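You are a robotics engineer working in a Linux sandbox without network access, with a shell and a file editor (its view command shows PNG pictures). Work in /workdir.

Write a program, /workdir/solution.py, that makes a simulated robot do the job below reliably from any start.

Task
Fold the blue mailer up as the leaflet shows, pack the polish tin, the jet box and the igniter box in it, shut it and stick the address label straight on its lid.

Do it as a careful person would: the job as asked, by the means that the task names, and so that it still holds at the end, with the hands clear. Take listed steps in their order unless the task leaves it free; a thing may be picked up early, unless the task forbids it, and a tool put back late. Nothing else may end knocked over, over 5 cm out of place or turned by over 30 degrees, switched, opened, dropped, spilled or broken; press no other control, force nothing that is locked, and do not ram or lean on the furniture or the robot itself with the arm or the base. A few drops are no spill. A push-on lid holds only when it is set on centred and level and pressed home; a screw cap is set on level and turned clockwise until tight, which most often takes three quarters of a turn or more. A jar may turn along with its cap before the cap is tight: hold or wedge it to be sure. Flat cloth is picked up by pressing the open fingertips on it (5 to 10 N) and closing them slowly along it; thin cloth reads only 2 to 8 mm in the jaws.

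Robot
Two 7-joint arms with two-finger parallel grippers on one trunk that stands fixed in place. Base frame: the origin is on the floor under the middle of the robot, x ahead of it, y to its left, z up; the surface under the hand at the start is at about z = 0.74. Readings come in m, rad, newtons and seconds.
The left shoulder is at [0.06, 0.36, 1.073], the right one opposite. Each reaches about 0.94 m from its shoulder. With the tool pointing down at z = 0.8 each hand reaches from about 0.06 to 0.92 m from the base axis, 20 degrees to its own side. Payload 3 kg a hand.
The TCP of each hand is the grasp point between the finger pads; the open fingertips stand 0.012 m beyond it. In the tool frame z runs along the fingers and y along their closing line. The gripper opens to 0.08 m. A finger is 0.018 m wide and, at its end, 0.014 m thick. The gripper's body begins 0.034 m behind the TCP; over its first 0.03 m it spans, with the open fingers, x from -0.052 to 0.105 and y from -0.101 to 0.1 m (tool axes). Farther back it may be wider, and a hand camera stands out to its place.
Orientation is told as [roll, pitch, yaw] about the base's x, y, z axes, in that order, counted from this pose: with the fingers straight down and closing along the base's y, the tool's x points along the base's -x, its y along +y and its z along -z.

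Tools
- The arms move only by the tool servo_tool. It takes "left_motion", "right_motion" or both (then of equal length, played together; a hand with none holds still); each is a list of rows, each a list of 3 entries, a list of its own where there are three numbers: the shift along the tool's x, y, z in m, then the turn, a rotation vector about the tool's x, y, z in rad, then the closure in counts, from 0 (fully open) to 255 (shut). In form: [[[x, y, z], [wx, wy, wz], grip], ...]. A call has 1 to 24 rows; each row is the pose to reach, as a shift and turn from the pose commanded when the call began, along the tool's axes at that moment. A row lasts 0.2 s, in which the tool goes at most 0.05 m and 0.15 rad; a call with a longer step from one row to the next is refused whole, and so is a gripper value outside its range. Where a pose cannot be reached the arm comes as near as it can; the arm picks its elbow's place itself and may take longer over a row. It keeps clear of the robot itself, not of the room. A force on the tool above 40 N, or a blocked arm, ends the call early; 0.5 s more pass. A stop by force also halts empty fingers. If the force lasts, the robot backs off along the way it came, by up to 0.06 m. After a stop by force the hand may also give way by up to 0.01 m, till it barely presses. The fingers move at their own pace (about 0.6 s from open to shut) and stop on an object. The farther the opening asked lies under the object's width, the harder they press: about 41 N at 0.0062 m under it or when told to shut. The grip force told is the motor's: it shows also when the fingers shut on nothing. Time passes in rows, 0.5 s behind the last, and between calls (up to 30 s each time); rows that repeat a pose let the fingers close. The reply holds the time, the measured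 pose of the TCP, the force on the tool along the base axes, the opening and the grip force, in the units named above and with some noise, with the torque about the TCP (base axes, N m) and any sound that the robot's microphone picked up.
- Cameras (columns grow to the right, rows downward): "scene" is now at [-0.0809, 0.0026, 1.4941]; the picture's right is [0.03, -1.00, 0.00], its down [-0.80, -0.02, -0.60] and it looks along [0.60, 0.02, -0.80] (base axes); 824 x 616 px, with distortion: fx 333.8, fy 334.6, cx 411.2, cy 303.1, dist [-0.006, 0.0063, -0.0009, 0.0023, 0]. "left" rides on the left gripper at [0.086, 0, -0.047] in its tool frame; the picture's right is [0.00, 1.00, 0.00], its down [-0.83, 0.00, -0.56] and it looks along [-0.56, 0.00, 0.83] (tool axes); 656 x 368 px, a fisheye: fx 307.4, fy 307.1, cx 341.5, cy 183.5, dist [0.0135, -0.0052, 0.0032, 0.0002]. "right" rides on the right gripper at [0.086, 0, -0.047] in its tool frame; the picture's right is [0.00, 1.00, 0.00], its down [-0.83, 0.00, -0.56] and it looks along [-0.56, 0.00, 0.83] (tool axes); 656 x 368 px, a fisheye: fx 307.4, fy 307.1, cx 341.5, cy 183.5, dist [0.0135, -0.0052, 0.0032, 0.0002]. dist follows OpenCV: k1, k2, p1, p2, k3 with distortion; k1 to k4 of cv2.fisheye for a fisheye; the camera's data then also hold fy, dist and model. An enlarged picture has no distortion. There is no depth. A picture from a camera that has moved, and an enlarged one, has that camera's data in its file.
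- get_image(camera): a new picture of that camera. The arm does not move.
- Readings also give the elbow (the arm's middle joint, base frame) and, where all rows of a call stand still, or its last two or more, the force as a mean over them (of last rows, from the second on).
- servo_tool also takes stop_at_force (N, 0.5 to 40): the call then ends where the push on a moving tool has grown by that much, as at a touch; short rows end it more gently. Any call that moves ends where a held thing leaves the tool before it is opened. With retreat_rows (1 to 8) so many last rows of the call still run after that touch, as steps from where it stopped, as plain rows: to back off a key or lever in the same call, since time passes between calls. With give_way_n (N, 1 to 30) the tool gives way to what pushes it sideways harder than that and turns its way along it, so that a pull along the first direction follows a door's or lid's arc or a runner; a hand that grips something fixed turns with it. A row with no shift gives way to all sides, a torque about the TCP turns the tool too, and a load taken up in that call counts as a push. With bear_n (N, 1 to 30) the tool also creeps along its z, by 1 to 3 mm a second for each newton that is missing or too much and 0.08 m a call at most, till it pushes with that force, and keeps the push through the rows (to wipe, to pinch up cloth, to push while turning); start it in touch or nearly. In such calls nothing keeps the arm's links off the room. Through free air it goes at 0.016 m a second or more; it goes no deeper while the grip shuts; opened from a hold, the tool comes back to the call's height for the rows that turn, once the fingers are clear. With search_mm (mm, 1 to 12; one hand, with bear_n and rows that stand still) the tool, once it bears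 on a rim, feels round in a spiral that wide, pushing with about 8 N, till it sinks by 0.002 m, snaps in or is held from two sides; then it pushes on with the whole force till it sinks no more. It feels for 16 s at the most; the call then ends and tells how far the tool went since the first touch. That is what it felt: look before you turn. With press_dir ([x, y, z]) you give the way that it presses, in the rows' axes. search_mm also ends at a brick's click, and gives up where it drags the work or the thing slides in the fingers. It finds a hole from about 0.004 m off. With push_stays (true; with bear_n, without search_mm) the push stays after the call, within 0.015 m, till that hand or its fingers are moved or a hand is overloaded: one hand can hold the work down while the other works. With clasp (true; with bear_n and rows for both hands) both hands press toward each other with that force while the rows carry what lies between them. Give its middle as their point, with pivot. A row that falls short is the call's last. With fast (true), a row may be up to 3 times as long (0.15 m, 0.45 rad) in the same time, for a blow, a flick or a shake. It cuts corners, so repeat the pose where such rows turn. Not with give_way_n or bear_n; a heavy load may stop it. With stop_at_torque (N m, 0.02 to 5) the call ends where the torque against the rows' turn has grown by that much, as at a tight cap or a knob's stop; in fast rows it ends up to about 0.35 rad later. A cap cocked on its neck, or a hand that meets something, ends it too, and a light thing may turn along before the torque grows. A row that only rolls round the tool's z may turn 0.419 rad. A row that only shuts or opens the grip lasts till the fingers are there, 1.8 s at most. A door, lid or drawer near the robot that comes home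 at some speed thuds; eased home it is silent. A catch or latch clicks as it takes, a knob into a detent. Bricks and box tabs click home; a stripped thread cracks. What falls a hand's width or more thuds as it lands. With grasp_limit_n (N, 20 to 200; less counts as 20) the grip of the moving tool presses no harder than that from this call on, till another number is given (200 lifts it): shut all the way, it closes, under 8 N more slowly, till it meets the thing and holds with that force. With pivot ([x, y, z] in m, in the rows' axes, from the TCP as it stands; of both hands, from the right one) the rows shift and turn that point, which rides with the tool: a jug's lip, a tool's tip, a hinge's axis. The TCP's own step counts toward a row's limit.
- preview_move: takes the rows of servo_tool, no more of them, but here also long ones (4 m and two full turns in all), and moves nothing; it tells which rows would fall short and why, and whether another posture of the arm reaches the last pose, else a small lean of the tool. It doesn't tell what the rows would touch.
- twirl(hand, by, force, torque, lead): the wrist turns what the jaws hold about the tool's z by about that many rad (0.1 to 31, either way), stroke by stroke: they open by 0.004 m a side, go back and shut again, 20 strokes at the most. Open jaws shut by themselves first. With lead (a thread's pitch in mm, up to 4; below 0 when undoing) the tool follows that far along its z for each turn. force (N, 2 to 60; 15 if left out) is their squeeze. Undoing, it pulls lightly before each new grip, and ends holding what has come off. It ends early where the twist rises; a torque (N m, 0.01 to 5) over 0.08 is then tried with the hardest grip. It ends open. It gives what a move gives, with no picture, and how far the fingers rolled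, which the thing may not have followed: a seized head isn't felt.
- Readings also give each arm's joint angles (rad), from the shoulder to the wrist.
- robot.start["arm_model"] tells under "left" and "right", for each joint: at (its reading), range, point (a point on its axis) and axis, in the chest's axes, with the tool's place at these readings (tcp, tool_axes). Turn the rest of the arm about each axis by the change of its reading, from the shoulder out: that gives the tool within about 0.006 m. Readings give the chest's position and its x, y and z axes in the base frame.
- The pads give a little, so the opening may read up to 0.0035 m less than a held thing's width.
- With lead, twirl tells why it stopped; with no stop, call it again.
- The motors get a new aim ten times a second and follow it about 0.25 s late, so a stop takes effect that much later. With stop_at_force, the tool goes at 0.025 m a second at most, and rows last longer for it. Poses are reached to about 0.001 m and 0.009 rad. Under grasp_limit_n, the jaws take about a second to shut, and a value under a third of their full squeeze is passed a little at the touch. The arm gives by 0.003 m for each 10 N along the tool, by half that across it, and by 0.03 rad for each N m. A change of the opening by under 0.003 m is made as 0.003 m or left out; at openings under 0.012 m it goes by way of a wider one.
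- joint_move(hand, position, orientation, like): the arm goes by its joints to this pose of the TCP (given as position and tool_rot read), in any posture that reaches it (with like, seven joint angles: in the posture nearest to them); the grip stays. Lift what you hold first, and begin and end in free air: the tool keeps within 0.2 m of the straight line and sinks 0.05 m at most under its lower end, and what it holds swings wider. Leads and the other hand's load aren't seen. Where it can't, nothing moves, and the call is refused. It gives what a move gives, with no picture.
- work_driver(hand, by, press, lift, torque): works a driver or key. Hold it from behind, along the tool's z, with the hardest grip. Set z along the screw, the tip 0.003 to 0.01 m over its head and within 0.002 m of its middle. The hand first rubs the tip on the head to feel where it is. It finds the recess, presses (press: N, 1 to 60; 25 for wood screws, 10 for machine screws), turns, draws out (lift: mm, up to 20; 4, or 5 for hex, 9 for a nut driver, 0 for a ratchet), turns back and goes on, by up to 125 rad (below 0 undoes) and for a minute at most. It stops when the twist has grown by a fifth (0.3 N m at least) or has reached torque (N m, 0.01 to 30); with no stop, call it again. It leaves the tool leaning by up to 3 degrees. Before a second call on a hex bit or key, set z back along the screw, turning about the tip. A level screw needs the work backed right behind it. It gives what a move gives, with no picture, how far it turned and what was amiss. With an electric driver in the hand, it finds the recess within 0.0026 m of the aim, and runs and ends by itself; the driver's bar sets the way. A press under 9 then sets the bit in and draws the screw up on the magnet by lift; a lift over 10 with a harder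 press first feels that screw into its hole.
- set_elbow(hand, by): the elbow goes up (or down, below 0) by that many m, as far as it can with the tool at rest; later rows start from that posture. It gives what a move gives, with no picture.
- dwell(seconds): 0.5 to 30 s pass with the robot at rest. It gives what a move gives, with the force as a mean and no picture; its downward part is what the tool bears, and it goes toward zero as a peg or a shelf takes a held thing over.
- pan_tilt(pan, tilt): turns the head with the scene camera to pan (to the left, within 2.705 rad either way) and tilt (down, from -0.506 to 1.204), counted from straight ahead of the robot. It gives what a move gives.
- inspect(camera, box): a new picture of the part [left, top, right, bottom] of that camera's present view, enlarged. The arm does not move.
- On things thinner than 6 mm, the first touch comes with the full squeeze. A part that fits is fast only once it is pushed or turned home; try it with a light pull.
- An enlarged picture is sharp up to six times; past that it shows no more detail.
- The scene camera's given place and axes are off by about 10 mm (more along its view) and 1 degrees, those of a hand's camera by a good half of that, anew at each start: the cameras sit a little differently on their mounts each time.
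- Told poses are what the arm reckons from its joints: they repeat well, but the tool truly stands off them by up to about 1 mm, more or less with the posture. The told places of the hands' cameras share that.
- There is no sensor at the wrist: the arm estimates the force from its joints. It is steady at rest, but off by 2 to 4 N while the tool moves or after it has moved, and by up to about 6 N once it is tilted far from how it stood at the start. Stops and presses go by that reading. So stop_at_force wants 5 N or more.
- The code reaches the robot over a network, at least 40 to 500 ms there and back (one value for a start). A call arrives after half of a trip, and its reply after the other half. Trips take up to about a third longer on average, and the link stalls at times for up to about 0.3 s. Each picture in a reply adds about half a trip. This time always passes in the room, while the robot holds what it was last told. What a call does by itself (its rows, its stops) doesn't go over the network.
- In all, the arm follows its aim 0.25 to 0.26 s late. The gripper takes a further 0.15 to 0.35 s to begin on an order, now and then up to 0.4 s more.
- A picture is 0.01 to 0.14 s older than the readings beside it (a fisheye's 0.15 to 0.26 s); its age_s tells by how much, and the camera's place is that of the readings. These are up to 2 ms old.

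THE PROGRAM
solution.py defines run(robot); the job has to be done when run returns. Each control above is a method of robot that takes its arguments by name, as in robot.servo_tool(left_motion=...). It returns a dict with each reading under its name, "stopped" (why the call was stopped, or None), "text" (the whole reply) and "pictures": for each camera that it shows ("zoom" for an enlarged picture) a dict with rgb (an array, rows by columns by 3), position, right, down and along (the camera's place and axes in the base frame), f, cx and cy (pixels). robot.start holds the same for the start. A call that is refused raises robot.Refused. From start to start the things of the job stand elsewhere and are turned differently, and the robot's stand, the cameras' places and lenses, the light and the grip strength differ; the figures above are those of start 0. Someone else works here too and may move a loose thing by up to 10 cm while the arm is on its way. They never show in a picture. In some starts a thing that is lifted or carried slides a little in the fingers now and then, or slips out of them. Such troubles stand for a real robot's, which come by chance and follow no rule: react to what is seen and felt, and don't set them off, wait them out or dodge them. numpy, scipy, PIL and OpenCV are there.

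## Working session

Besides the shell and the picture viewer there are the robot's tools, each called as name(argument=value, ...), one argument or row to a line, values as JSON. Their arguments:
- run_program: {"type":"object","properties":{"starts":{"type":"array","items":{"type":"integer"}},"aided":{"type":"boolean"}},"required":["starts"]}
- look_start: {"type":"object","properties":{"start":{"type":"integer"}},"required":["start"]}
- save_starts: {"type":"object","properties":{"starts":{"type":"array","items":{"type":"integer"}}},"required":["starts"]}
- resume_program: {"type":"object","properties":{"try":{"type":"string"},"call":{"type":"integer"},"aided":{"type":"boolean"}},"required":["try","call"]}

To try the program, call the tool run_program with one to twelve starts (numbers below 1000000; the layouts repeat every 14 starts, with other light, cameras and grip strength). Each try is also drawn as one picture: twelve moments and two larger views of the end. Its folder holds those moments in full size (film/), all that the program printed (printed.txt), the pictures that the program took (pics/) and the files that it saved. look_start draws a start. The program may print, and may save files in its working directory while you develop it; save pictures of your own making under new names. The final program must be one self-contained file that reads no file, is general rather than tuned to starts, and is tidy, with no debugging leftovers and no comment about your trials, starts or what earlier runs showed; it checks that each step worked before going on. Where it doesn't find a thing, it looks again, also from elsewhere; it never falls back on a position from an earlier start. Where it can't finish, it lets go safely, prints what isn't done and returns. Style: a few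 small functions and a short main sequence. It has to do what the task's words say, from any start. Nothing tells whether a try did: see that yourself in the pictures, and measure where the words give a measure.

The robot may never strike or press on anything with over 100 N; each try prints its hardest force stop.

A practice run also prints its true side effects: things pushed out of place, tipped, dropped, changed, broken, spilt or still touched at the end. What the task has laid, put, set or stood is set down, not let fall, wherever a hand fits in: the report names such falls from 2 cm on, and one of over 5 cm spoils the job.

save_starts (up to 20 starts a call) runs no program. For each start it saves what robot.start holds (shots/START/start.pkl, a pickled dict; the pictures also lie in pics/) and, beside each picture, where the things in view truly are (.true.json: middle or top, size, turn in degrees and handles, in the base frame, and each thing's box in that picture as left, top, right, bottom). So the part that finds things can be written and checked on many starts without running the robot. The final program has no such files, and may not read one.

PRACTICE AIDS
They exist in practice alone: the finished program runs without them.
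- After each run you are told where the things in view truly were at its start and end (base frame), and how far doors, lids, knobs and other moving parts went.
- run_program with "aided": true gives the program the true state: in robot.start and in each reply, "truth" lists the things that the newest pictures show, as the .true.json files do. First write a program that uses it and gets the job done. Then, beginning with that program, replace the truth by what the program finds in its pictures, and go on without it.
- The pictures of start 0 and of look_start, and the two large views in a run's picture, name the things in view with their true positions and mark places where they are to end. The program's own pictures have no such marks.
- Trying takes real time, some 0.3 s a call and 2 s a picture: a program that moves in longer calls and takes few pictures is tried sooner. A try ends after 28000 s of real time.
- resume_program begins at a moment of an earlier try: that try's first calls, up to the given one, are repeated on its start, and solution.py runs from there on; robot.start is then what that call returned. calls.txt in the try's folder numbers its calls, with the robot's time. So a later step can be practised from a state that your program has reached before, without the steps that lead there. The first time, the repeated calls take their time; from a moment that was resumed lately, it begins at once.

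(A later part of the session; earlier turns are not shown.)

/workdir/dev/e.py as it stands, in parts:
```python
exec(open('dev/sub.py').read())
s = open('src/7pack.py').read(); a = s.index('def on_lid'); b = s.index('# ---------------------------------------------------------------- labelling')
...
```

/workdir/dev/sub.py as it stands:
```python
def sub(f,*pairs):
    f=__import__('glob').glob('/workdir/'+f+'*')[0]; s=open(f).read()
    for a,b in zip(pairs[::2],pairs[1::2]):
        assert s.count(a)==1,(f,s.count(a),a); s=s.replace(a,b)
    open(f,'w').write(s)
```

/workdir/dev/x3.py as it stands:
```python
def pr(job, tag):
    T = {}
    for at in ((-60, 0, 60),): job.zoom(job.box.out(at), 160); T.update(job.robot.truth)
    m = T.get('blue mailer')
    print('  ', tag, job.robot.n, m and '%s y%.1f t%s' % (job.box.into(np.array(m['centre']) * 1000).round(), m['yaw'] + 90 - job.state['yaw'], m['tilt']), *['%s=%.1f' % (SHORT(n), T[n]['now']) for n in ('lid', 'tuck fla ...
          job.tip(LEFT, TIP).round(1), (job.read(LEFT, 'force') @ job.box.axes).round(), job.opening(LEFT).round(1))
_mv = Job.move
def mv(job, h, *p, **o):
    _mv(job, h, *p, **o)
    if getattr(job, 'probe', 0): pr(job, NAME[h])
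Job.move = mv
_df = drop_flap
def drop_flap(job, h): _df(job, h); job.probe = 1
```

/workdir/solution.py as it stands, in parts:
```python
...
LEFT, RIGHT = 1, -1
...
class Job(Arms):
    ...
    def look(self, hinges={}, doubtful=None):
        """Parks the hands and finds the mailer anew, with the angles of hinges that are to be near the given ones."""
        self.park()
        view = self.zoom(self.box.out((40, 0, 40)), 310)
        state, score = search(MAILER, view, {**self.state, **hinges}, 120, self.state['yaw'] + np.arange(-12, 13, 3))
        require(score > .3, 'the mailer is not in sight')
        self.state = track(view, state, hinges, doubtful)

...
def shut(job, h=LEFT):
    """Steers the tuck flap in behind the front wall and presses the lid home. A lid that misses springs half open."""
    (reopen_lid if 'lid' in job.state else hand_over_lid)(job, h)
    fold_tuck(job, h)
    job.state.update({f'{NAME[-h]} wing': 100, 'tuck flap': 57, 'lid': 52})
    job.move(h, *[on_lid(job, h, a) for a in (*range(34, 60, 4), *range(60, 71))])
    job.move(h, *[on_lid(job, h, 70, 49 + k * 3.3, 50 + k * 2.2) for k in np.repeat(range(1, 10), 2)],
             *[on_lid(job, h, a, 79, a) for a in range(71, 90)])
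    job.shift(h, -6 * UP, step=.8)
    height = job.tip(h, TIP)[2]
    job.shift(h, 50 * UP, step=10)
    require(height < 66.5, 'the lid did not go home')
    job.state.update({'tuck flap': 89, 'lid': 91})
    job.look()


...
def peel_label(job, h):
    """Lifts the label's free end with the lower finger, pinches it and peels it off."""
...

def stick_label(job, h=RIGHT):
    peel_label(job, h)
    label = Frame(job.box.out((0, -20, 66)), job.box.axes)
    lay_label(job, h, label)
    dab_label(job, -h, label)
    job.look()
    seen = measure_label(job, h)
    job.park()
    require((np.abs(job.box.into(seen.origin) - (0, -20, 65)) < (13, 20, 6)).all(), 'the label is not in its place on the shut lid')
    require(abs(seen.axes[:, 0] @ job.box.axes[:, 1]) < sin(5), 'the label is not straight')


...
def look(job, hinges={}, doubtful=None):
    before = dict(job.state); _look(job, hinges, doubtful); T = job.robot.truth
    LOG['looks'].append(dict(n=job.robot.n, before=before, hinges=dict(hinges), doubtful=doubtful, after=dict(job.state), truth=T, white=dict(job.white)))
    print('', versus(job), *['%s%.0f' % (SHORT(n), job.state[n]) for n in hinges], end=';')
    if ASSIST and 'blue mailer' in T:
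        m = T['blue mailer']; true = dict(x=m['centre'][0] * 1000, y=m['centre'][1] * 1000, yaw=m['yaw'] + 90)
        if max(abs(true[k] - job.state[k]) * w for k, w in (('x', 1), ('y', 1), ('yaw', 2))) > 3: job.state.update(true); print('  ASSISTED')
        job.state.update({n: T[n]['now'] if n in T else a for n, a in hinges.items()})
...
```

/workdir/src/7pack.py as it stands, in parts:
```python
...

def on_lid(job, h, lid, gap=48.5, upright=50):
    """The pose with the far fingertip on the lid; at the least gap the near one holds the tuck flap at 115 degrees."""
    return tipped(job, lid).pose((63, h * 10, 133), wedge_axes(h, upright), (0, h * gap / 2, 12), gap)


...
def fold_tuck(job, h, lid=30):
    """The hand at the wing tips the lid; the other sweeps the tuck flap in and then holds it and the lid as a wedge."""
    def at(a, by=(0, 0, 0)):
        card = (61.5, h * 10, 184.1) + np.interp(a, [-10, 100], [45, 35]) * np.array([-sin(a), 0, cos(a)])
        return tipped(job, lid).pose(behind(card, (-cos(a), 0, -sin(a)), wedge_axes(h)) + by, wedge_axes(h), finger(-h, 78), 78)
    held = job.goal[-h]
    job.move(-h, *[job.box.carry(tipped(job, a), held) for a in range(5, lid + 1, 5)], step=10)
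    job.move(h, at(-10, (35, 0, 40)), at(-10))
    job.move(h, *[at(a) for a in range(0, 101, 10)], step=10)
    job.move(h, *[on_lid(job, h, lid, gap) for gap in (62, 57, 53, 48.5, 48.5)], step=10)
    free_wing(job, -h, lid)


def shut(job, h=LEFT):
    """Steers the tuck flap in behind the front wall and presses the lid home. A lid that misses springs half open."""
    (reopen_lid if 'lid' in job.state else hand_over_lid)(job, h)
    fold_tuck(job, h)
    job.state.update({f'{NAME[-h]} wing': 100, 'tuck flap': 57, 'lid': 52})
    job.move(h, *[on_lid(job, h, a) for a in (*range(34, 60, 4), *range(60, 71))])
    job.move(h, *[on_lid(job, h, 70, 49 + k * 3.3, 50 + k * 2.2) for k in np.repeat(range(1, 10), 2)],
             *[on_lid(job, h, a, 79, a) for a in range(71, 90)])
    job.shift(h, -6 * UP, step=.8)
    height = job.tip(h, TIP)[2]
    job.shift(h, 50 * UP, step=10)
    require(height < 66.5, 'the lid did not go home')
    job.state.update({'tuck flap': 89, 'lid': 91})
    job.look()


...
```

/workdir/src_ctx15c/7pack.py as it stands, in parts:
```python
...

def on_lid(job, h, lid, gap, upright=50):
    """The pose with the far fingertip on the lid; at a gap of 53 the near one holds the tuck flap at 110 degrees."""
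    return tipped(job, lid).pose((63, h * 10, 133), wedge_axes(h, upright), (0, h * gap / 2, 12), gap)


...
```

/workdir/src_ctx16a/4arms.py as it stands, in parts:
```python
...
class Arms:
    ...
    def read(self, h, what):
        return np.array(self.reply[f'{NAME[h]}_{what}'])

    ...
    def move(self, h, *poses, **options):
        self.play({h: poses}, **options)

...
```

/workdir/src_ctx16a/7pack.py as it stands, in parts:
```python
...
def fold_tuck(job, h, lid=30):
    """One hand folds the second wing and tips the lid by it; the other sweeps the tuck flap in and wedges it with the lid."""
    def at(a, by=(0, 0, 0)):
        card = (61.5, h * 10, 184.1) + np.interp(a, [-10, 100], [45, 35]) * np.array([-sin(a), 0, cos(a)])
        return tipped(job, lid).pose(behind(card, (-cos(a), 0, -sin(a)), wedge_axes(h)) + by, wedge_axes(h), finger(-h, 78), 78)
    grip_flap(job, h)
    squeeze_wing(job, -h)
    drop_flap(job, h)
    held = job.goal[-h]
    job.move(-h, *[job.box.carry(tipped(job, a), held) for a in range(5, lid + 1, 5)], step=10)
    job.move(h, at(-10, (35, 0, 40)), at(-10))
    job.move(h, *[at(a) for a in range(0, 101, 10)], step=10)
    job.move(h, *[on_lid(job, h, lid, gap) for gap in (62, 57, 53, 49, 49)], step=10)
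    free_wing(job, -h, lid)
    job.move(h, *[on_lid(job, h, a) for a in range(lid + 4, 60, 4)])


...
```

resume_program(
  try="136_start80",
  call=360,
  aided=true,
)

```text
start 80: the program ran to its end; ended at 934 s after 59 calls; force stops 0; side effects: none; picture: runs/145_start80/film.png
truly, at the start (base frame, m): blue mailer middle [0.418, 0.077, 0.741], turned -91.0 degrees; polish tin middle [0.56, 0.431, 0.757], turned -85.0 degrees; blue mailer inside top [0.422, 0.077, 0.743], turned -91.0 degrees; jet box middle [0.376, 0.385, 0.757], turned -150.0 degrees; igniter box middle [0.48, 0.424, 0.757], turned -89.0 degrees; address label middle [0.504, -0.324, 0.815], turned -58.0 degrees; blue mailer right lid wing middle [0.602, -0.035, 0.741], turned to 0.0 degrees (shut 90.0, open 0.0); blue mailer lid middle [0.602, 0.075, 0.741], turned to -0.0 degrees (shut 90.0, open 0.0); blue mailer tuck flap middle [0.69, 0.074, 0.741], turned to -0.0 degrees (shut 90.0, open 0.0); blue mailer right back ear middle [0.508, -0.046, 0.741], turned to 0.0 degrees (shut 90.0, open 0.0); blue mailer back wall middle [0.511, 0.076, 0.741], turned to -0.0 degrees (shut 90.0, open 0.0); spares board middle [0.488, 0.425, 0.744], turned -85.0 degrees; blue mailer left inner wall middle [0.419, 0.276, 0.741], turned to 0.0 degrees (shut 90.0, open 0.0); mailer leaflet middle [0.928, 0.056, 0.873], turned -99.0 degrees; blue mailer left lid wing middle [0.604, 0.186, 0.741], turned to 0.0 degrees (shut 90.0, open 0.0); blue mailer left wall top middle [0.419, 0.242, 0.741], turned to 0.0 degrees (shut 90.0, open 0.0)
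truly, at the end (base frame, m): blue mailer middle [0.502, 0.038, 0.741], turned -87.0 degrees; address label middle [0.504, -0.324, 0.815], turned -58.0 degrees; label feeder middle [0.534, -0.305, 0.777], turned -58.0 degrees; spares board middle [0.488, 0.425, 0.744], turned -85.0 degrees; blue mailer left wall top middle [0.496, 0.133, 0.805], turned to 87.7 degrees (shut 90.0, open 0.0); blue mailer left outer wall middle [0.496, 0.136, 0.773], turned to 89.6 degrees (shut 90.0, open 0.0); blue mailer left front ear middle [0.462, 0.131, 0.772], turned to 89.5 degrees (shut 90.0, open 0.0); blue mailer left inner wall middle [0.496, 0.129, 0.774], turned to 91.7 degrees (shut 90.0, open 0.0); blue mailer left lid wing middle [0.497, 0.122, 0.779], turned to 96.3 degrees (shut 90.0, open 0.0); blue mailer right wall top middle [0.507, -0.057, 0.805], turned to 87.5 degrees (shut 90.0, open 0.0); blue mailer lid middle [0.502, 0.038, 0.802], turned to 91.2 degrees (shut 90.0, open 0.0); blue mailer right front ear middle [0.473, -0.059, 0.772], turned to 89.5 degrees (shut 90.0, open 0.0); blue mailer right outer wall middle [0.507, -0.06, 0.773], turned to 89.6 degrees (shut 90.0, open 0.0); blue mailer right inner wall middle [0.507, -0.053, 0.774], turned to 91.8 degrees (shut 90.0, open 0.0); blue mailer right lid wing middle [0.507, -0.044, 0.779], turned to 103.2 degrees (shut 90.0, open 0.0)
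truly, parts that move: blue mailer right lid wing turns from 90 (shut) to 0 (open) degrees: 0 at the start, 0 to 172 on the way, 103.2 at the end; blue mailer lid turns from 90 (shut) to 0 (open) degrees: -0 at the start, -0 to 91.2 on the way, 91.2 at the end; blue mailer tuck flap turns from 90 (shut) to 0 (open) degrees: -0 at the start, -7.4 to 116.2 on the way, 88.4 at the end; blue mailer right back ear turns from 90 (shut) to 0 (open) degrees: 0 at the start, 0 to 0 on the way, 0 at the end; blue mailer back wall turns from 90 (shut) to 0 (open) degrees: -0 at the start, -0 to 91.2 on the way, 91 at the end; blue mailer left inner wall turns from 90 (shut) to 0 (open) degrees: 0 at the start, 0 to 91.7 on the way, 91.7 at the end; blue mailer left lid wing turns from 90 (shut) to 0 (open) degrees: 0 at the start, 0 to 96.4 on the way, 96.3 at the end; blue mailer left wall top turns from 90 (shut) to 0 (open) degrees: 0 at the start, 0 to 87.9 on the way, 87.7 at the end
 #16@360 (496 37 3) TF=57/61;   left 375 [-1. -0.  0.] y-0.2 t0 lid=49.6 TF=60.7 FW=90.0 RW=103.2 [-64.2  66.4 124.8] [-0.  0.  1.] 38.5
   left 377 [ 3. -0.  0.] y-0.2 t0 lid=52.3 TF=55.5 FW=90.0 RW=103.2 [-64.3  66.2 124.6] [-0. -1.  2.] 2.2
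   left 380 [ 5. -0. 12.] y-0.2 t11 lid=18.0 TF=-6.9 FW=90.0 RW=103.2 [ 62.6  66.6 214.7] [-1. -0.  4.] 2.2
   right 382 [ 5. -0. 11.] y-0.2 t10 lid=17.5 TF=-7.3 RW=103.1 [ 62.4  66.7 214.9] [ 0. -0.  4.] 2.2
   right 384 [ 5. -0. 11.] y-0.2 t10 lid=17.4 TF=-7.4 RW=132.6 [ 62.5  66.7 214.9] [-1. -0.  4.] 2.2
   right 386 [2. 2. 9.] y-1.2 t7 lid=13.7 TF=-6.4 RW=171.7 [ 62.5  66.9 215.6] [-1.  1.  6.] 2.2
   right 388 [3. 1. 1.] y-0.2 t1 lid=2.7 TF=-1.5 RW=172.0 [ 63.8  67.  216.7] [2. 0. 8.] 2.2
   left 390 [4. 3. 1.] y-1.2 t1 lid=2.1 TF=9.0 RW=172.0 [ 64.6  66.9 216.7] [-1.  0.  2.] 38.3
   left 392 [5. 3. 1.] y-2.2 t0 lid=1.4 TF=9.0 FW=90.0 RW=172.0 [-18.  261.6 246.4] [ 0. -2.  0.] 38.3
   right 394 [6. 3. 2.] y-3.2 t1 lid=30.2 TF=9.3 FW=90.0 RW=172.0 [-18.2 261.4 246.4] [ 1. -2.  0.] 38.3
   left 396 [7. 2. 1.] y-3.2 t0 lid=29.8 TF=9.3 FW=90.0 RW=172.0 [ 37.1  10.7 194.2] [2. 0. 1.] 78.3
   left 398 [8. 1. 0.] y-3.2 t0 lid=30.7 TF=91.0 RW=172.0 [ 12.9  10.3 134.1] [-0.  2.  6.] 78.5
   left 401 [2. 2. 0.] y-1.2 t0 lid=29.5 TF=115.7 RW=172.0 [  7.3  11.3 133.6] [4. 2. 2.] 48.2
   right 403 [2. 2. 0.] y-0.2 t0 lid=30.0 TF=115.6 RW=114.0 [  5.8  10.8 133.4] [1. 3. 3.] 47.7
   right 405 [1. 1. 0.] y-0.2 t0 lid=30.1 TF=115.4 FW=90.0 RW=112.1 [  5.7  10.5 133.4] [1. 3. 2.] 47.7
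   right 407 [1. 1. 0.] y-0.2 t0 lid=30.2 TF=115.4 FW=90.0 RW=111.4 [  5.7  10.5 133.4] [1. 2. 4.] 47.7
   left 409 [6. 1. 0.] y-0.2 t0 lid=69.2 TF=110.8 FW=90.0 RW=103.3 [-25.2   9.7  81.9] [-1.  2.  2.] 47.5
   left 412 [6. 1. 0.] y-0.2 t0 lid=86.6 TF=92.8 FW=89.4 RW=103.2 [-46.3   9.7  68.2] [0. 0. 3.] 78.3
   left 414 [6. 1. 0.] y-0.2 t0 lid=91.2 TF=88.4 FW=89.3 RW=103.2 [-46.3   9.7  62.4] [-1. -1.  5.] 78.3
   left 416 [6. 1. 0.] y-0.2 t0 lid=91.2 TF=88.4 FW=89.3 RW=103.2 [-46.2   9.9 111.2] [1. 1. 0.] 78.5
 (502 39 3) ;   end 419 [-0. -1.  0.] y-0.5 t0 lid=91.2 RW=103.2 [-31.  354.1 306.6] [-0. -0. -0.] 78.5
The mailer is folded, packed, shut and labelled.
```

```bash
cd /workdir; cp dev/log337.pkl runs/136_start80/log.pkl; python3 - <<'EOF'
exec(open('dev/sub.py').read())
sub('src/7', """    job.move(h, *[on_lid(job, h, a) for a in (*range(34, 60, 4), *range(60, 71))])
    job.move(h, *[on_lid(job, h, 70, 49 + k * 3.3, 50 + k * 2.2) for k in np.repeat(range(1, 10), 2)],
""", """    job.move(h, *[on_lid(job, h, a, 49) for a in range(34, 52, 4)], *[on_lid(job, h, a, 45.5) for a in (54, 57, *range(60, 71))])
    job.move(h, *[on_lid(job, h, 70, 46 + k * 3.3, 50 + k * 2) for k in np.repeat(range(1, 11), 2)],
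""")
sub('src/7', "(62, 57, 53, 48.5, 48.5)", "(62, 57, 53, 49, 49)")
sub('src/7', "def on_lid(job, h, lid, gap=48.5, upright=50):", "def on_lid(job, h, lid, gap, upright=50):")
sub('src/7', "at the least gap the near one holds the tuck flap at 115 degrees", "at a gap of 49 the near one holds the tuck flap at 115 degrees")
EOF
sed -i 's/^def drop_flap(job, h): _df(job, h); job.probe = 1/_ft = fold_tuck\ndef fold_tuck(job, h): _ft(job, h); pr(job, "wedge"); job.probe = 1/' dev/x3.py
./build resume=136_start80:16 upto=16 extra=dev/x3.py
```

```text
resume 136_start80 call 337
```

resume_program(
  try="136_start80",
  call=337,
  aided=true,
)

```text
start 80: the program ran to its end; ended at 837 s after 32 calls; force stops 0; side effects: none; picture: runs/146_start80/film.png
truly, at the start (base frame, m): blue mailer middle [0.418, 0.077, 0.741], turned -91.0 degrees; polish tin middle [0.56, 0.431, 0.757], turned -85.0 degrees; blue mailer inside top [0.422, 0.077, 0.743], turned -91.0 degrees; jet box middle [0.376, 0.385, 0.757], turned -150.0 degrees; igniter box middle [0.48, 0.424, 0.757], turned -89.0 degrees; address label middle [0.504, -0.324, 0.815], turned -58.0 degrees; blue mailer right lid wing middle [0.602, -0.035, 0.741], turned to 0.0 degrees (shut 90.0, open 0.0); blue mailer lid middle [0.602, 0.075, 0.741], turned to -0.0 degrees (shut 90.0, open 0.0); blue mailer tuck flap middle [0.69, 0.074, 0.741], turned to -0.0 degrees (shut 90.0, open 0.0); blue mailer right back ear middle [0.508, -0.046, 0.741], turned to 0.0 degrees (shut 90.0, open 0.0); blue mailer back wall middle [0.511, 0.076, 0.741], turned to -0.0 degrees (shut 90.0, open 0.0); spares board middle [0.488, 0.425, 0.744], turned -85.0 degrees; blue mailer left inner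 wall middle [0.419, 0.276, 0.741], turned to 0.0 degrees (shut 90.0, open 0.0); mailer leaflet middle [0.928, 0.056, 0.873], turned -99.0 degrees; blue mailer left lid wing middle [0.604, 0.186, 0.741], turned to 0.0 degrees (shut 90.0, open 0.0); blue mailer left wall top middle [0.419, 0.242, 0.741], turned to 0.0 degrees (shut 90.0, open 0.0)
truly, at the end (base frame, m): blue mailer middle [0.497, 0.037, 0.741], turned -87.0 degrees; polish tin middle [0.494, 0.08, 0.751], turned -52.0 degrees; blue mailer inside top [0.501, 0.038, 0.743], turned -87.0 degrees; jet box middle [0.499, -0.01, 0.751], turned -175.0 degrees; igniter box middle [0.497, 0.033, 0.751], turned 3.0 degrees; address label middle [0.504, -0.324, 0.815], turned -58.0 degrees; label feeder middle [0.534, -0.305, 0.777], turned -58.0 degrees; spares board middle [0.488, 0.425, 0.744], turned -85.0 degrees; blue mailer left wall top middle [0.491, 0.132, 0.805], turned to 88.0 degrees (shut 90.0, open 0.0); blue mailer left outer wall middle [0.491, 0.136, 0.773], turned to 89.6 degrees (shut 90.0, open 0.0); blue mailer left inner wall middle [0.491, 0.129, 0.774], turned to 91.3 degrees (shut 90.0, open 0.0); blue mailer left lid wing middle [0.492, 0.122, 0.779], turned to 96.3 degrees (shut 90.0, open 0.0); blue mailer right wall top middle [0.503, -0.058, 0.805], turned to 87.8 degrees (shut 90.0, open 0.0); blue mailer lid middle [0.497, 0.037, 0.802], turned to 91.2 degrees (shut 90.0, open 0.0); blue mailer right outer wall middle [0.503, -0.061, 0.773], turned to 89.6 degrees (shut 90.0, open 0.0); blue mailer right inner wall middle [0.503, -0.054, 0.774], turned to 91.5 degrees (shut 90.0, open 0.0)
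truly, parts that move: blue mailer right lid wing turns from 90 (shut) to 0 (open) degrees: 0 at the start, 0 to 172 on the way, 103.2 at the end; blue mailer lid turns from 90 (shut) to 0 (open) degrees: -0 at the start, -0.4 to 91.2 on the way, 91.2 at the end; blue mailer tuck flap turns from 90 (shut) to 0 (open) degrees: -0 at the start, -0.6 to 114.8 on the way, 88.4 at the end; blue mailer right back ear turns from 90 (shut) to 0 (open) degrees: 0 at the start, 0 to 0 on the way, 0 at the end; blue mailer back wall turns from 90 (shut) to 0 (open) degrees: -0 at the start, -0 to 91.2 on the way, 91.2 at the end; blue mailer left inner wall turns from 90 (shut) to 0 (open) degrees: 0 at the start, 0 to 91.3 on the way, 91.3 at the end; blue mailer left lid wing turns from 90 (shut) to 0 (open) degrees: 0 at the start, 0 to 96.6 on the way, 96.3 at the end; blue mailer left wall top turns from 90 (shut) to 0 (open) degrees: 0 at the start, 0 to 88.2 on the way, 88 at the end
 #16@337   wedge 358 [1. 0. 0.] y-1.0 t0 lid=28.2 TF=114.8 FW=89.6 [  6.4  10.1 134.2] [-1.  2.  7.] 48.2
   left 360 [ 6. -0.  0.] y0.0 t0 lid=68.5 TF=113.8 FW=89.6 [-23.5   9.9  82.4] [-1.  1.  6.] 46.4
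   left 363 [ 1. -1.  0.] y1.0 t0 lid=86.9 TF=92.6 FW=89.3 [-46.    9.4  67.6] [-0. -0.  2.] 78.8
   left 365 [ 1. -1.  0.] y1.0 t0 lid=91.2 TF=88.4 FW=89.3 [-46.2   9.3  62.6] [-1.  0.  4.] 78.8
   left 367 [ 1. -1.  0.] y0.0 t0 lid=91.2 TF=88.4 FW=89.3 [-46.5  10.1 110.8] [ 1.  0. -1.] 79.0
 (498 37 3) ;The mailer is folded, packed, shut and labelled.
```

```bash
cd /workdir; python3 - <<'EOF'
exec(open('dev/sub.py').read())
sub('src/7', """    job.state.update({'tuck flap': 89, 'lid': 91})
    job.look()
""", """    job.state.update({'tuck flap': 89, 'lid': 91})
""")
sub('src/7', """def stick_label(job, h=RIGHT):
    peel_label(job, h)
""", """def stick_label(job, h=RIGHT):
    job.look()
    peel_label(job, h)
""")
EOF
./build final; python3 dev/un.py; awk 'length>135' solution.py | wc -l; wc -l solution.py; cp -r src src_ctx16b; sed -n '/^def hand_over_lid/,/^# ---/p' solution.py
```

```text
unused run
0
1200 solution.py
def hand_over_lid(job, h):
    """One hand holds the tuck flap until the other has the lid by its second wing."""
    grip_flap(job, h)
    squeeze_wing(job, -h)
    drop_flap(job, h)


def reopen_lid(job, h):
    """Draws a half open lid upright by the end of its tuck flap, and hands it over."""
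    def at(share, gap, out=0):
        flap = tipped(job, 52 * share).turned((61.5, 0, 184.1), 'y', -57 * share)
        return flap.pose((61.5, h * (66 + out), 218), aim(90 * h, 78), gap=gap)
    aside = job.at((-20, h * 260, 250), aim(0, 0, -40 * h), gap=38)
    job.move(h, aside, at(1, 38, 50), at(1, 38))
    job.grip(h, 3, 'tuck flap')
    job.move(h, *[at(share, 0) for share in np.linspace(1, 0, 25)], step=10)
    squeeze_wing(job, -h)
    job.jaws(h, 38)
    job.move(h, at(0, 38, 50), aside)


def fold_tuck(job, h, lid=30):
    """The hand at the wing tips the lid; the other sweeps the tuck flap in and then holds it and the lid as a wedge."""
    def at(a, by=(0, 0, 0)):
        card = (61.5, h * 10, 184.1) + np.interp(a, [-10, 100], [45, 35]) * np.array([-sin(a), 0, cos(a)])
        return tipped(job, lid).pose(behind(card, (-cos(a), 0, -sin(a)), wedge_axes(h)) + by, wedge_axes(h), finger(-h, 78), 78)
    held = job.goal[-h]
    job.move(-h, *[job.box.carry(tipped(job, a), held) for a in range(5, lid + 1, 5)], step=10)
    job.move(h, at(-10, (35, 0, 40)), at(-10))
    job.move(h, *[at(a) for a in range(0, 101, 10)], step=10)
    job.move(h, *[on_lid(job, h, lid, gap) for gap in (62, 57, 53, 49, 49)], step=10)
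    free_wing(job, -h, lid)


def shut(job, h=LEFT):
    """Steers the tuck flap in behind the front wall and presses the lid home. A lid that misses springs half open."""
    (reopen_lid if 'lid' in job.state else hand_over_lid)(job, h)
    fold_tuck(job, h)
    job.state.update({f'{NAME[-h]} wing': 100, 'tuck flap': 57, 'lid': 52})
    job.move(h, *[on_lid(job, h, a, 49) for a in range(34, 52, 4)], *[on_lid(job, h, a, 45.5) for a in (54, 57, *range(60, 71))])
    job.move(h, *[on_lid(job, h, 70, 46 + k * 3.3, 50 + k * 2) for k in np.repeat(range(1, 11), 2)],
             *[on_lid(job, h, a, 79, a) for a in range(71, 90)])
    job.shift(h, -6 * UP, step=.8)
    height = job.tip(h, TIP)[2]
    job.shift(h, 50 * UP, step=10)
    require(height < 66.5, 'the lid did not go home')
    job.state.update({'tuck flap': 89, 'lid': 91})


# ---------------------------------------------------------------- labelling
```

run_program(
  starts=[85,86,87,88,89,90],
)

```text
start 85: the program ran to its end; ended at 894 s after 382 calls; force stops 0; side effects: none; picture: runs/147_start85/film.png
truly, at the start (base frame, m): blue mailer middle [0.515, -0.117, 0.741], turned -92.0 degrees; polish tin middle [0.501, 0.329, 0.757], turned -176.0 degrees; blue mailer inside top [0.519, -0.117, 0.743], turned -92.0 degrees; jet box middle [0.485, 0.219, 0.757], turned 97.0 degrees; igniter box middle [0.568, 0.267, 0.757], turned -100.0 degrees; address label middle [0.614, -0.428, 0.815], turned -126.0 degrees; spares board middle [0.576, 0.266, 0.744], turned -96.0 degrees; blue mailer left inner wall middle [0.521, 0.082, 0.741], turned to 0.0 degrees (shut 90.0, open 0.0); blue mailer left wall top middle [0.52, 0.048, 0.741], turned to 0.0 degrees (shut 90.0,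 open 0.0); blue mailer right outer wall middle [0.511, -0.247, 0.741], turned to 0.0 degrees (shut 90.0, open 0.0); blue mailer right wall top middle [0.51, -0.282, 0.741], turned to 0.0 degrees (shut 90.0, open 0.0); blue mailer right front ear middle [0.42, -0.236, 0.741], turned to -0.0 degrees (shut 90.0, open 0.0); blue mailer right inner wall middle [0.509, -0.316, 0.741], turned to 0.0 degrees (shut 90.0, open 0.0); blue mailer right back ear middle [0.603, -0.242, 0.741], turned to 0.0 degrees (shut 90.0, open 0.0); blue mailer left outer wall middle [0.519, 0.013, 0.741], turned to 0.0 degrees (shut 90.0, open 0.0); blue mailer left front ear middle [0.427, 0.008, 0.741], turned to -0.0 degrees (shut 90.0, open 0.0)
truly, at the end (base frame, m): blue mailer middle [0.502, 0.004, 0.741], turned -87.0 degrees; polish tin middle [0.5, 0.046, 0.751], turned -144.0 degrees; blue mailer inside top [0.506, 0.004, 0.743], turned -87.0 degrees; jet box middle [0.501, -0.045, 0.751], turned -177.0 degrees; igniter box middle [0.499, -0.002, 0.751], turned 3.0 degrees; address label middle [0.504, -0.017, 0.804], turned -86.0 degrees; label feeder middle [0.642, -0.449, 0.777], turned -125.0 degrees; spares board middle [0.576, 0.266, 0.744], turned -96.0 degrees; blue mailer left wall top middle [0.497, 0.099, 0.805], turned to 89.4 degrees (shut 90.0, open 0.0); blue mailer right wall top middle [0.507, -0.091, 0.805], turned to 89.4 degrees (shut 90.0, open 0.0); blue mailer left outer wall middle [0.497, 0.102, 0.773], turned to 89.6 degrees (shut 90.0, open 0.0); blue mailer left front ear middle [0.463, 0.097, 0.772], turned to 89.5 degrees (shut 90.0, open 0.0); blue mailer left inner wall middle [0.497, 0.095, 0.774], turned to 89.9 degrees (shut 90.0, open 0.0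); blue mailer right front ear middle [0.472, -0.093, 0.772], turned to 89.5 degrees (shut 90.0, open 0.0); blue mailer left lid wing middle [0.498, 0.088, 0.779], turned to 95.7 degrees (shut 90.0, open 0.0); blue mailer right outer wall middle [0.507, -0.095, 0.773], turned to 89.6 degrees (shut 90.0, open 0.0)
truly, parts that move: blue mailer left inner wall turns from 90 (shut) to 0 (open) degrees: 0 at the start, 0 to 108.9 on the way, 89.9 at the end; blue mailer left wall top turns from 90 (shut) to 0 (open) degrees: 0 at the start, -0.4 to 98.3 on the way, 89.4 at the end; blue mailer right outer wall turns from 90 (shut) to 0 (open) degrees: 0 at the start, -0.1 to 90.4 on the way, 89.6 at the end; blue mailer right wall top turns from 90 (shut) to 0 (open) degrees: 0 at the start, -1 to 99 on the way, 89.4 at the end; blue mailer right front ear turns from 90 (shut) to 0 (open) degrees: -0 at the start, -37.4 to 167.9 on the way, 89.5 at the end; blue mailer right inner wall turns from 90 (shut) to 0 (open) degrees: 0 at the start, 0 to 108.5 on the way, 89.9 at the end; blue mailer right back ear turns from 90 (shut) to 0 (open) degrees: 0 at the start, -0.3 to 171.8 on the way, 89.6 at the end; blue mailer left outer wall turns from 90 (shut) to 0 (open) degrees: 0 at the start, -0.5 to 90.4 on the way, 89.6 at the end
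The mailer is folded, packed, shut and labelled.

start 86: the program ran to its end; ended at 821 s after 388 calls; force stops 0; side effects: none; picture: runs/147_start86/film.png
truly, at the start (base frame, m): blue mailer middle [0.477, -0.056, 0.741], turned -94.0 degrees; polish tin middle [0.433, 0.24, 0.757], turned 110.0 degrees; blue mailer inside top [0.481, -0.056, 0.743], turned -94.0 degrees; jet box middle [0.424, 0.323, 0.757], turned 46.0 degrees; igniter box middle [0.515, 0.28, 0.757], turned -92.0 degrees; address label middle [0.531, -0.451, 0.815], turned -61.0 degrees; spares board middle [0.523, 0.28, 0.744], turned -88.0 degrees; blue mailer right back ear middle [0.56, -0.184, 0.741], turned to 0.0 degrees (shut 90.0, open 0.0); blue mailer right outer wall middle [0.468, -0.185, 0.741], turned to 0.0 degrees (shut 90.0, open 0.0); blue mailer right wall top middle [0.466, -0.22, 0.741], turned to 0.0 degrees (shut 90.0, open 0.0); blue mailer right inner wall middle [0.464, -0.254, 0.741], turned to 0.0 degrees (shut 90.0, open 0.0); blue mailer right lid wing middle [0.655, -0.178, 0.741], turned to 0.0 degrees (shut 90.0, open 0.0); blue mailer left inner wall middle [0.49, 0.143, 0.741], turned to 0.0 degrees (shut 90.0, open 0.0); blue mailer back wall middle [0.57, -0.062, 0.741], turned to -0.0 degrees (shut 90.0, open 0.0); blue mailer left wall top middle [0.488, 0.109, 0.741], turned to 0.0 degrees (shut 90.0, open 0.0); blue mailer right front ear middle [0.377, -0.172, 0.741], turned to -0.0 degrees (shut 90.0, open 0.0)
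truly, at the end (base frame, m): blue mailer middle [0.495, 0.001, 0.741], turned -87.0 degrees; polish tin middle [0.492, 0.044, 0.751], turned 141.0 degrees; blue mailer inside top [0.499, 0.002, 0.743], turned -87.0 degrees; jet box middle [0.493, -0.046, 0.751], turned -177.0 degrees; igniter box middle [0.493, -0.004, 0.751], turned 2.0 degrees; address label middle [0.497, -0.018, 0.804], turned -88.0 degrees; label feeder middle [0.562, -0.434, 0.777], turned -61.0 degrees; spares board middle [0.523, 0.28, 0.744], turned -88.0 degrees; blue mailer left wall top middle [0.49, 0.097, 0.805], turned to 89.0 degrees (shut 90.0, open 0.0); blue mailer right wall top middle [0.499, -0.094, 0.805], turned to 89.0 degrees (shut 90.0, open 0.0); blue mailer left outer wall middle [0.49, 0.1, 0.773], turned to 89.6 degrees (shut 90.0, open 0.0); blue mailer right front ear middle [0.465, -0.095, 0.772], turned to 89.5 degrees (shut 90.0, open 0.0); blue mailer right outer wall middle [0.499, -0.097, 0.773], turned to 89.6 degrees (shut 90.0, open 0.0); blue mailer left front ear middle [0.456, 0.095, 0.772], turned to 89.5 degrees (shut 90.0, open 0.0); blue mailer left inner wall middle [0.491, 0.093, 0.774], turned to 90.3 degrees (shut 90.0, open 0.0); blue mailer left lid wing middle [0.492, 0.086, 0.779], turned to 96.9 degrees (shut 90.0, open 0.0)
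truly, parts that move: blue mailer right back ear turns from 90 (shut) to 0 (open) degrees: 0 at the start, 0 to 171.2 on the way, 89.5 at the end; blue mailer right outer wall turns from 90 (shut) to 0 (open) degrees: 0 at the start, -0.1 to 90.4 on the way, 89.6 at the end; blue mailer right wall top turns from 90 (shut) to 0 (open) degrees: 0 at the start, -0.8 to 98.3 on the way, 89 at the end; blue mailer right inner wall turns from 90 (shut) to 0 (open) degrees: 0 at the start, 0 to 107.6 on the way, 90.4 at the end; blue mailer right lid wing turns from 90 (shut) to 0 (open) degrees: 0 at the start, 0 to 172 on the way, 103.1 at the end; blue mailer left inner wall turns from 90 (shut) to 0 (open) degrees: 0 at the start, 0 to 109.4 on the way, 90.3 at the end; blue mailer back wall turns from 90 (shut) to 0 (open) degrees: -0 at the start, -0 to 91.2 on the way, 90.7 at the end; blue mailer left wall top turns from 90 (shut) to 0 (open) degrees: 0 at the start, -0.4 to 93.1 on the way, 89 at the end
The mailer is folded, packed, shut and labelled.

start 87: the program ran to its end; ended at 1005 s after 488 calls; force stops 1, the hardest at 40 N; side effects: none; picture: runs/147_start87/film.png
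truly, at the start (base frame, m): blue mailer middle [0.466, -0.048, 0.741], turned -91.0 degrees; polish tin middle [0.626, 0.303, 0.757], turned -100.0 degrees; blue mailer inside top [0.47, -0.049, 0.743], turned -91.0 degrees; jet box middle [0.435, 0.309, 0.757], turned 17.0 degrees; igniter box middle [0.547, 0.316, 0.757], turned -104.0 degrees; address label middle [0.534, -0.364, 0.815], turned -124.0 degrees; blue mailer left inner wall middle [0.469, 0.151, 0.741], turned to 0.0 degrees (shut 90.0, open 0.0); spares board middle [0.555, 0.315, 0.744], turned -100.0 degrees; blue mailer left wall top middle [0.469, 0.116, 0.741], turned to 0.0 degrees (shut 90.0, open 0.0); blue mailer left outer wall middle [0.468, 0.082, 0.741], turned to 0.0 degrees (shut 90.0, open 0.0); blue mailer left back ear middle [0.56, 0.072, 0.741], turned to 0.0 degrees (shut 90.0, open 0.0); blue mailer left front ear middle [0.376, 0.076, 0.741], turned to -0.0 degrees (shut 90.0, open 0.0); blue mailer right lid wing middle [0.649, -0.162, 0.741], turned to 0.0 degrees (shut 90.0, open 0.0); blue mailer right back ear middle [0.555, -0.173, 0.741], turned to 0.0 degrees (shut 90.0, open 0.0); blue mailer lid middle [0.65, -0.052, 0.741], turned to -0.0 degrees (shut 90.0, open 0.0); blue mailer tuck flap middle [0.738, -0.053, 0.741], turned to -0.0 degrees (shut 90.0, open 0.0)
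truly, at the end (base frame, m): blue mailer middle [0.505, 0.001, 0.741], turned -88.0 degrees; polish tin middle [0.504, 0.045, 0.751], turned -69.0 degrees; blue mailer inside top [0.509, 0.001, 0.743], turned -88.0 degrees; jet box middle [0.506, -0.046, 0.751], turned 2.0 degrees; igniter box middle [0.501, -0.004, 0.751], turned 1.0 degrees; address label middle [0.506, -0.019, 0.804], turned -88.0 degrees; label feeder middle [0.563, -0.384, 0.777], turned -124.0 degrees; spares board middle [0.555, 0.315, 0.744], turned -100.0 degrees; blue mailer left wall top middle [0.502, 0.097, 0.805], turned to 88.0 degrees (shut 90.0, open 0.0); blue mailer right wall top middle [0.508, -0.094, 0.805], turned to 90.0 degrees (shut 90.0, open 0.0); blue mailer left outer wall middle [0.502, 0.1, 0.773], turned to 89.6 degrees (shut 90.0, open 0.0); blue mailer left front ear middle [0.467, 0.095, 0.772], turned to 89.5 degrees (shut 90.0, open 0.0); blue mailer right front ear middle [0.474, -0.095, 0.772], turned to 89.5 degrees (shut 90.0, open 0.0); blue mailer right outer wall middle [0.508, -0.097, 0.773], turned to 89.6 degrees (shut 90.0, open 0.0); blue mailer left inner wall middle [0.502, 0.093, 0.774], turned to 91.3 degrees (shut 90.0, open 0.0); blue mailer left lid wing middle [0.503, 0.086, 0.779], turned to 96.2 degrees (shut 90.0, open 0.0)
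truly, parts that move: blue mailer left inner wall turns from 90 (shut) to 0 (open) degrees: 0 at the start, 0 to 110.4 on the way, 91.3 at the end; blue mailer left wall top turns from 90 (shut) to 0 (open) degrees: 0 at the start, -0.4 to 96.1 on the way, 88 at the end; blue mailer left outer wall turns from 90 (shut) to 0 (open) degrees: 0 at the start, -0.1 to 90.4 on the way, 89.6 at the end; blue mailer left back ear turns from 90 (shut) to 0 (open) degrees: 0 at the start, -0.3 to 171.6 on the way, 89.5 at the end; blue mailer left front ear turns from 90 (shut) to 0 (open) degrees: -0 at the start, -25.7 to 169.2 on the way, 89.5 at the end; blue mailer right lid wing turns from 90 (shut) to 0 (open) degrees: 0 at the start, 0 to 172 on the way, 103.2 at the end; blue mailer right back ear turns from 90 (shut) to 0 (open) degrees: 0 at the start, -0.3 to 171.3 on the way, 89.5 at the end; blue mailer lid turns from 90 (shut) to 0 (open) degrees: -0 at the start, -0.4 to 91.5 on the way, 91.5 at the end
Trouble: stopped in row 2 (left hand): the force on the tool passed its limit at 40 N (the readings are from after the stop); the commanded pose is now the measured one
Trouble: the label is no longer on its feeder
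Trouble: the label is no longer on its feeder
Trouble: the label is no longer on its feeder
Trouble: the label is no longer on its feeder
Trouble: the label is no longer on its feeder
Trouble: the label is no longer on its feeder
Not done: stick the label on

start 88: the program ran to its end; ended at 789 s after 402 calls; force stops 0; side effects: none; picture: runs/147_start88/film.png
truly, at the start (base frame, m): blue mailer middle [0.522, 0.085, 0.742], turned -100.0 degrees; polish tin middle [0.49, 0.332, 0.754], turned -135.0 degrees; blue mailer inside top [0.526, 0.084, 0.743], turned -100.0 degrees; jet box middle [0.473, 0.443, 0.757], turned -179.0 degrees; igniter box middle [0.573, 0.413, 0.757], turned -99.0 degrees; address label middle [0.587, -0.232, 0.815], turned -127.0 degrees; spares board middle [0.581, 0.412, 0.744], turned -95.0 degrees; blue mailer left inner wall middle [0.555, 0.281, 0.741], turned to 0.0 degrees (shut 90.0, open 0.0); blue mailer left wall top middle [0.55, 0.247, 0.742], turned to -0.0 degrees (shut 90.0, open 0.0); blue mailer left front ear middle [0.452, 0.221, 0.741], turned to -0.0 degrees (shut 90.0, open 0.0); blue mailer left outer wall middle [0.544, 0.213, 0.742], turned to -0.0 degrees (shut 90.0, open 0.0); blue mailer left back ear middle [0.633, 0.19, 0.742], turned to 0.0 degrees (shut 90.0, open 0.0); blue mailer right back ear middle [0.591, -0.052, 0.742], turned to -0.0 degrees (shut 90.0, open 0.0); blue mailer right outer wall middle [0.5, -0.044, 0.742], turned to 0.0 degrees (shut 90.0, open 0.0); blue mailer back wall middle [0.614, 0.069, 0.742], turned to -0.0 degrees (shut 90.0, open 0.0); blue mailer front wall middle [0.43, 0.1, 0.741], turned to 0.0 degrees (shut 90.0, open 0.0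)
truly, at the end (base frame, m): blue mailer middle [0.495, 0.087, 0.741], turned -86.0 degrees; polish tin middle [0.493, 0.129, 0.751], turned -117.0 degrees; blue mailer inside top [0.499, 0.087, 0.743], turned -86.0 degrees; jet box middle [0.497, 0.039, 0.751], turned -177.0 degrees; igniter box middle [0.492, 0.079, 0.751], turned 3.0 degrees; address label middle [0.499, 0.066, 0.804], turned -87.0 degrees; blue mailer left wall top middle [0.489, 0.182, 0.805], turned to 89.4 degrees (shut 90.0, open 0.0); spares board middle [0.581, 0.412, 0.744], turned -95.0 degrees; blue mailer left outer wall middle [0.489, 0.185, 0.773], turned to 89.6 degrees (shut 90.0, open 0.0); label feeder middle [0.615, -0.253, 0.777], turned -127.0 degrees; blue mailer left front ear middle [0.455, 0.179, 0.772], turned to 89.5 degrees (shut 90.0, open 0.0); blue mailer left lid wing middle [0.49, 0.171, 0.779], turned to 95.3 degrees (shut 90.0, open 0.0); blue mailer left inner wall middle [0.489, 0.178, 0.774], turned to 90.0 degrees (shut 90.0, open 0.0); blue mailer lid middle [0.495, 0.087, 0.802], turned to 91.5 degrees (shut 90.0, open 0.0); blue mailer front wall middle [0.433, 0.083, 0.773], turned to 89.4 degrees (shut 90.0, open 0.0); blue mailer tuck flap middle [0.436, 0.083, 0.772], turned to 88.1 degrees (shut 90.0, open 0.0)
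truly, parts that move: blue mailer left inner wall turns from 90 (shut) to 0 (open) degrees: 0 at the start, 0 to 108.7 on the way, 90 at the end; blue mailer left wall top turns from 90 (shut) to 0 (open) degrees: -0 at the start, -0.4 to 98.6 on the way, 89.4 at the end; blue mailer left front ear turns from 90 (shut) to 0 (open) degrees: -0 at the start, -41.9 to 168.1 on the way, 89.5 at the end; blue mailer left outer wall turns from 90 (shut) to 0 (open) degrees: -0 at the start, -0 to 90.4 on the way, 89.6 at the end; blue mailer left back ear turns from 90 (shut) to 0 (open) degrees: 0 at the start, -0.4 to 172 on the way, 89.6 at the end; blue mailer right back ear turns from 90 (shut) to 0 (open) degrees: -0 at the start, -0.4 to 171.9 on the way, 89.6 at the end; blue mailer right outer wall turns from 90 (shut) to 0 (open) degrees: 0 at the start, 0 to 90.4 on the way, 89.6 at the end; blue mailer back wall turns from 90 (shut) to 0 (open) degrees: -0 at the start, -0 to 91.2 on the way, 90.7 at the end
The mailer is folded, packed, shut and labelled.

start 89: the program ran to its end; ended at 787 s after 417 calls; force stops 1, the hardest at 40 N; side effects: none; picture: runs/147_start89/film.png
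truly, at the start (base frame, m): blue mailer middle [0.423, 0.025, 0.741], turned -96.0 degrees; polish tin middle [0.56, 0.352, 0.757], turned -97.0 degrees; blue mailer inside top [0.427, 0.024, 0.743], turned -96.0 degrees; jet box middle [0.377, 0.367, 0.757], turned 27.0 degrees; igniter box middle [0.481, 0.362, 0.757], turned -101.0 degrees; address label middle [0.507, -0.302, 0.815], turned -103.0 degrees; blue mailer right lid wing middle [0.595, -0.106, 0.741], turned to 0.0 degrees (shut 90.0, open 0.0); blue mailer right back ear middle [0.5, -0.107, 0.741], turned to 0.0 degrees (shut 90.0, open 0.0); label feeder middle [0.542, -0.31, 0.777], turned -103.0 degrees; spares board middle [0.489, 0.361, 0.744], turned -97.0 degrees; blue mailer lid middle [0.606, 0.004, 0.741], turned to -0.0 degrees (shut 90.0, open 0.0); blue mailer back wall middle [0.515, 0.014, 0.741], turned to -0.0 degrees (shut 90.0, open 0.0); blue mailer right outer wall middle [0.408, -0.105, 0.741], turned to 0.0 degrees (shut 90.0, open 0.0); blue mailer right wall top middle [0.404, -0.139, 0.741], turned to 0.0 degrees (shut 90.0, open 0.0); blue mailer right inner wall middle [0.4, -0.173, 0.741], turned to 0.0 degrees (shut 90.0, open 0.0); blue mailer left inner wall middle [0.445, 0.222, 0.741], turned to 0.0 degrees (shut 90.0, open 0.0)
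truly, at the end (base frame, m): blue mailer middle [0.499, 0.001, 0.741], turned -88.0 degrees; polish tin middle [0.499, 0.045, 0.751], turned -65.0 degrees; blue mailer inside top [0.503, 0.002, 0.743], turned -88.0 degrees; jet box middle [0.502, -0.047, 0.751], turned 3.0 degrees; igniter box middle [0.502, -0.003, 0.751], turned 2.0 degrees; address label middle [0.502, -0.02, 0.804], turned -89.0 degrees; label feeder middle [0.542, -0.31, 0.777], turned -103.0 degrees; spares board middle [0.489, 0.361, 0.744], turned -97.0 degrees; blue mailer left wall top middle [0.496, 0.097, 0.805], turned to 89.6 degrees (shut 90.0, open 0.0); blue mailer right wall top middle [0.503, -0.094, 0.805], turned to 89.6 degrees (shut 90.0, open 0.0); blue mailer left outer wall middle [0.495, 0.1, 0.773], turned to 89.6 degrees (shut 90.0, open 0.0); blue mailer right front ear middle [0.469, -0.095, 0.772], turned to 89.5 degrees (shut 90.0, open 0.0); blue mailer left front ear middle [0.461, 0.095, 0.772], turned to 89.5 degrees (shut 90.0, open 0.0); blue mailer right outer wall middle [0.503, -0.097, 0.773], turned to 89.6 degrees (shut 90.0, open 0.0); blue mailer left inner wall middle [0.496, 0.093, 0.774], turned to 89.7 degrees (shut 90.0, open 0.0); blue mailer left lid wing middle [0.497, 0.086, 0.779], turned to 96.2 degrees (shut 90.0, open 0.0)
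truly, parts that move: blue mailer right lid wing turns from 90 (shut) to 0 (open) degrees: 0 at the start, 0 to 172 on the way, 103.1 at the end; blue mailer right back ear turns from 90 (shut) to 0 (open) degrees: 0 at the start, -0.2 to 171.5 on the way, 89.6 at the end; blue mailer lid turns from 90 (shut) to 0 (open) degrees: -0 at the start, -0.5 to 91.5 on the way, 91.5 at the end; blue mailer back wall turns from 90 (shut) to 0 (open) degrees: -0 at the start, -0 to 91.2 on the way, 90.7 at the end; blue mailer right outer wall turns from 90 (shut) to 0 (open) degrees: 0 at the start, -0.1 to 90.4 on the way, 89.6 at the end; blue mailer right wall top turns from 90 (shut) to 0 (open) degrees: 0 at the start, -0.8 to 98.1 on the way, 89.6 at the end; blue mailer right inner wall turns from 90 (shut) to 0 (open) degrees: 0 at the start, 0 to 106.8 on the way, 89.8 at the end; blue mailer left inner wall turns from 90 (shut) to 0 (open) degrees: 0 at the start, 0 to 108.9 on the way, 89.7 at the end
Trouble: stopped in row 13 (left hand): the force on the tool passed its limit at 40 N (the readings are from after the stop); the commanded pose is now the measured one
The mailer is folded, packed, shut and labelled.

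start 90: the program ran to its end; ended at 873 s after 429 calls; force stops 0; side effects: none; picture: runs/147_start90/film.png
truly, at the start (base frame, m): blue mailer middle [0.565, 0.017, 0.741], turned -89.0 degrees; polish tin middle [0.521, 0.289, 0.748], turned -174.0 degrees; blue mailer inside top [0.569, 0.017, 0.743], turned -89.0 degrees; jet box middle [0.571, 0.414, 0.757], turned 56.0 degrees; igniter box middle [0.651, 0.38, 0.757], turned -105.0 degrees; address label middle [0.644, -0.388, 0.815], turned -70.0 degrees; blue mailer right front ear middle [0.475, -0.107, 0.741], turned to -0.0 degrees (shut 90.0, open 0.0); blue mailer right wall top middle [0.567, -0.148, 0.741], turned to 0.0 degrees (shut 90.0, open 0.0); blue mailer right inner wall middle [0.568, -0.183, 0.741], turned to 0.0 degrees (shut 90.0, open 0.0); blue mailer right outer wall middle [0.567, -0.113, 0.741], turned to 0.0 degrees (shut 90.0, open 0.0); blue mailer right back ear middle [0.659, -0.105, 0.741], turned to 0.0 degrees (shut 90.0, open 0.0); blue mailer front wall middle [0.473, 0.015, 0.741], turned to 0.0 degrees (shut 90.0, open 0.0); label feeder middle [0.677, -0.376, 0.777], turned -70.0 degrees; blue mailer left inner wall middle [0.563, 0.216, 0.741], turned to 0.0 degrees (shut 90.0, open 0.0); blue mailer back wall middle [0.659, 0.018, 0.741], turned to -0.0 degrees (shut 90.0, open 0.0); blue mailer left wall top middle [0.563, 0.181, 0.741], turned to 0.0 degrees (shut 90.0, open 0.0)
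truly, at the end (base frame, m): blue mailer middle [0.506, 0.0, 0.741], turned -89.0 degrees; polish tin middle [0.504, 0.045, 0.751], turned -144.0 degrees; blue mailer inside top [0.51, 0.0, 0.743], turned -89.0 degrees; jet box middle [0.507, -0.048, 0.751], turned -178.0 degrees; igniter box middle [0.509, -0.003, 0.751], turned 1.0 degrees; address label middle [0.508, -0.02, 0.804], turned -89.0 degrees; label feeder middle [0.677, -0.376, 0.777], turned -70.0 degrees; spares board middle [0.657, 0.375, 0.744], turned -99.0 degrees; blue mailer right wall top middle [0.508, -0.095, 0.805], turned to 88.9 degrees (shut 90.0, open 0.0); blue mailer left wall top middle [0.503, 0.095, 0.805], turned to 87.6 degrees (shut 90.0, open 0.0); blue mailer right front ear middle [0.474, -0.096, 0.772], turned to 89.5 degrees (shut 90.0, open 0.0); blue mailer right outer wall middle [0.508, -0.099, 0.773], turned to 89.6 degrees (shut 90.0, open 0.0); blue mailer left outer wall middle [0.503, 0.098, 0.773], turned to 89.6 degrees (shut 90.0, open 0.0); blue mailer left front ear middle [0.469, 0.094, 0.772], turned to 89.5 degrees (shut 90.0, open 0.0); blue mailer right inner wall middle [0.508, -0.092, 0.774], turned to 90.5 degrees (shut 90.0, open 0.0); blue mailer left inner wall middle [0.503, 0.091, 0.774], turned to 91.7 degrees (shut 90.0, open 0.0)
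truly, parts that move: blue mailer right front ear turns from 90 (shut) to 0 (open) degrees: -0 at the start, -40.7 to 168.8 on the way, 89.5 at the end; blue mailer right wall top turns from 90 (shut) to 0 (open) degrees: 0 at the start, -0.9 to 99.3 on the way, 88.9 at the end; blue mailer right inner wall turns from 90 (shut) to 0 (open) degrees: 0 at the start, 0 to 109.8 on the way, 90.5 at the end; blue mailer right outer wall turns from 90 (shut) to 0 (open) degrees: 0 at the start, 0 to 90.4 on the way, 89.6 at the end; blue mailer right back ear turns from 90 (shut) to 0 (open) degrees: 0 at the start, 0 to 171 on the way, 89.6 at the end; blue mailer front wall turns from 90 (shut) to 0 (open) degrees: 0 at the start, 0 to 152 on the way, 89.4 at the end; blue mailer left inner wall turns from 90 (shut) to 0 (open) degrees: 0 at the start, 0 to 109.3 on the way, 91.7 at the end; blue mailer back wall turns from 90 (shut) to 0 (open) degrees: -0 at the start, -0 to 91.2 on the way, 90.7 at the end
Trouble: the polish tin slipped out
Trouble: the igniter box is not in the jaws
The mailer is folded, packed, shut and labelled.
```

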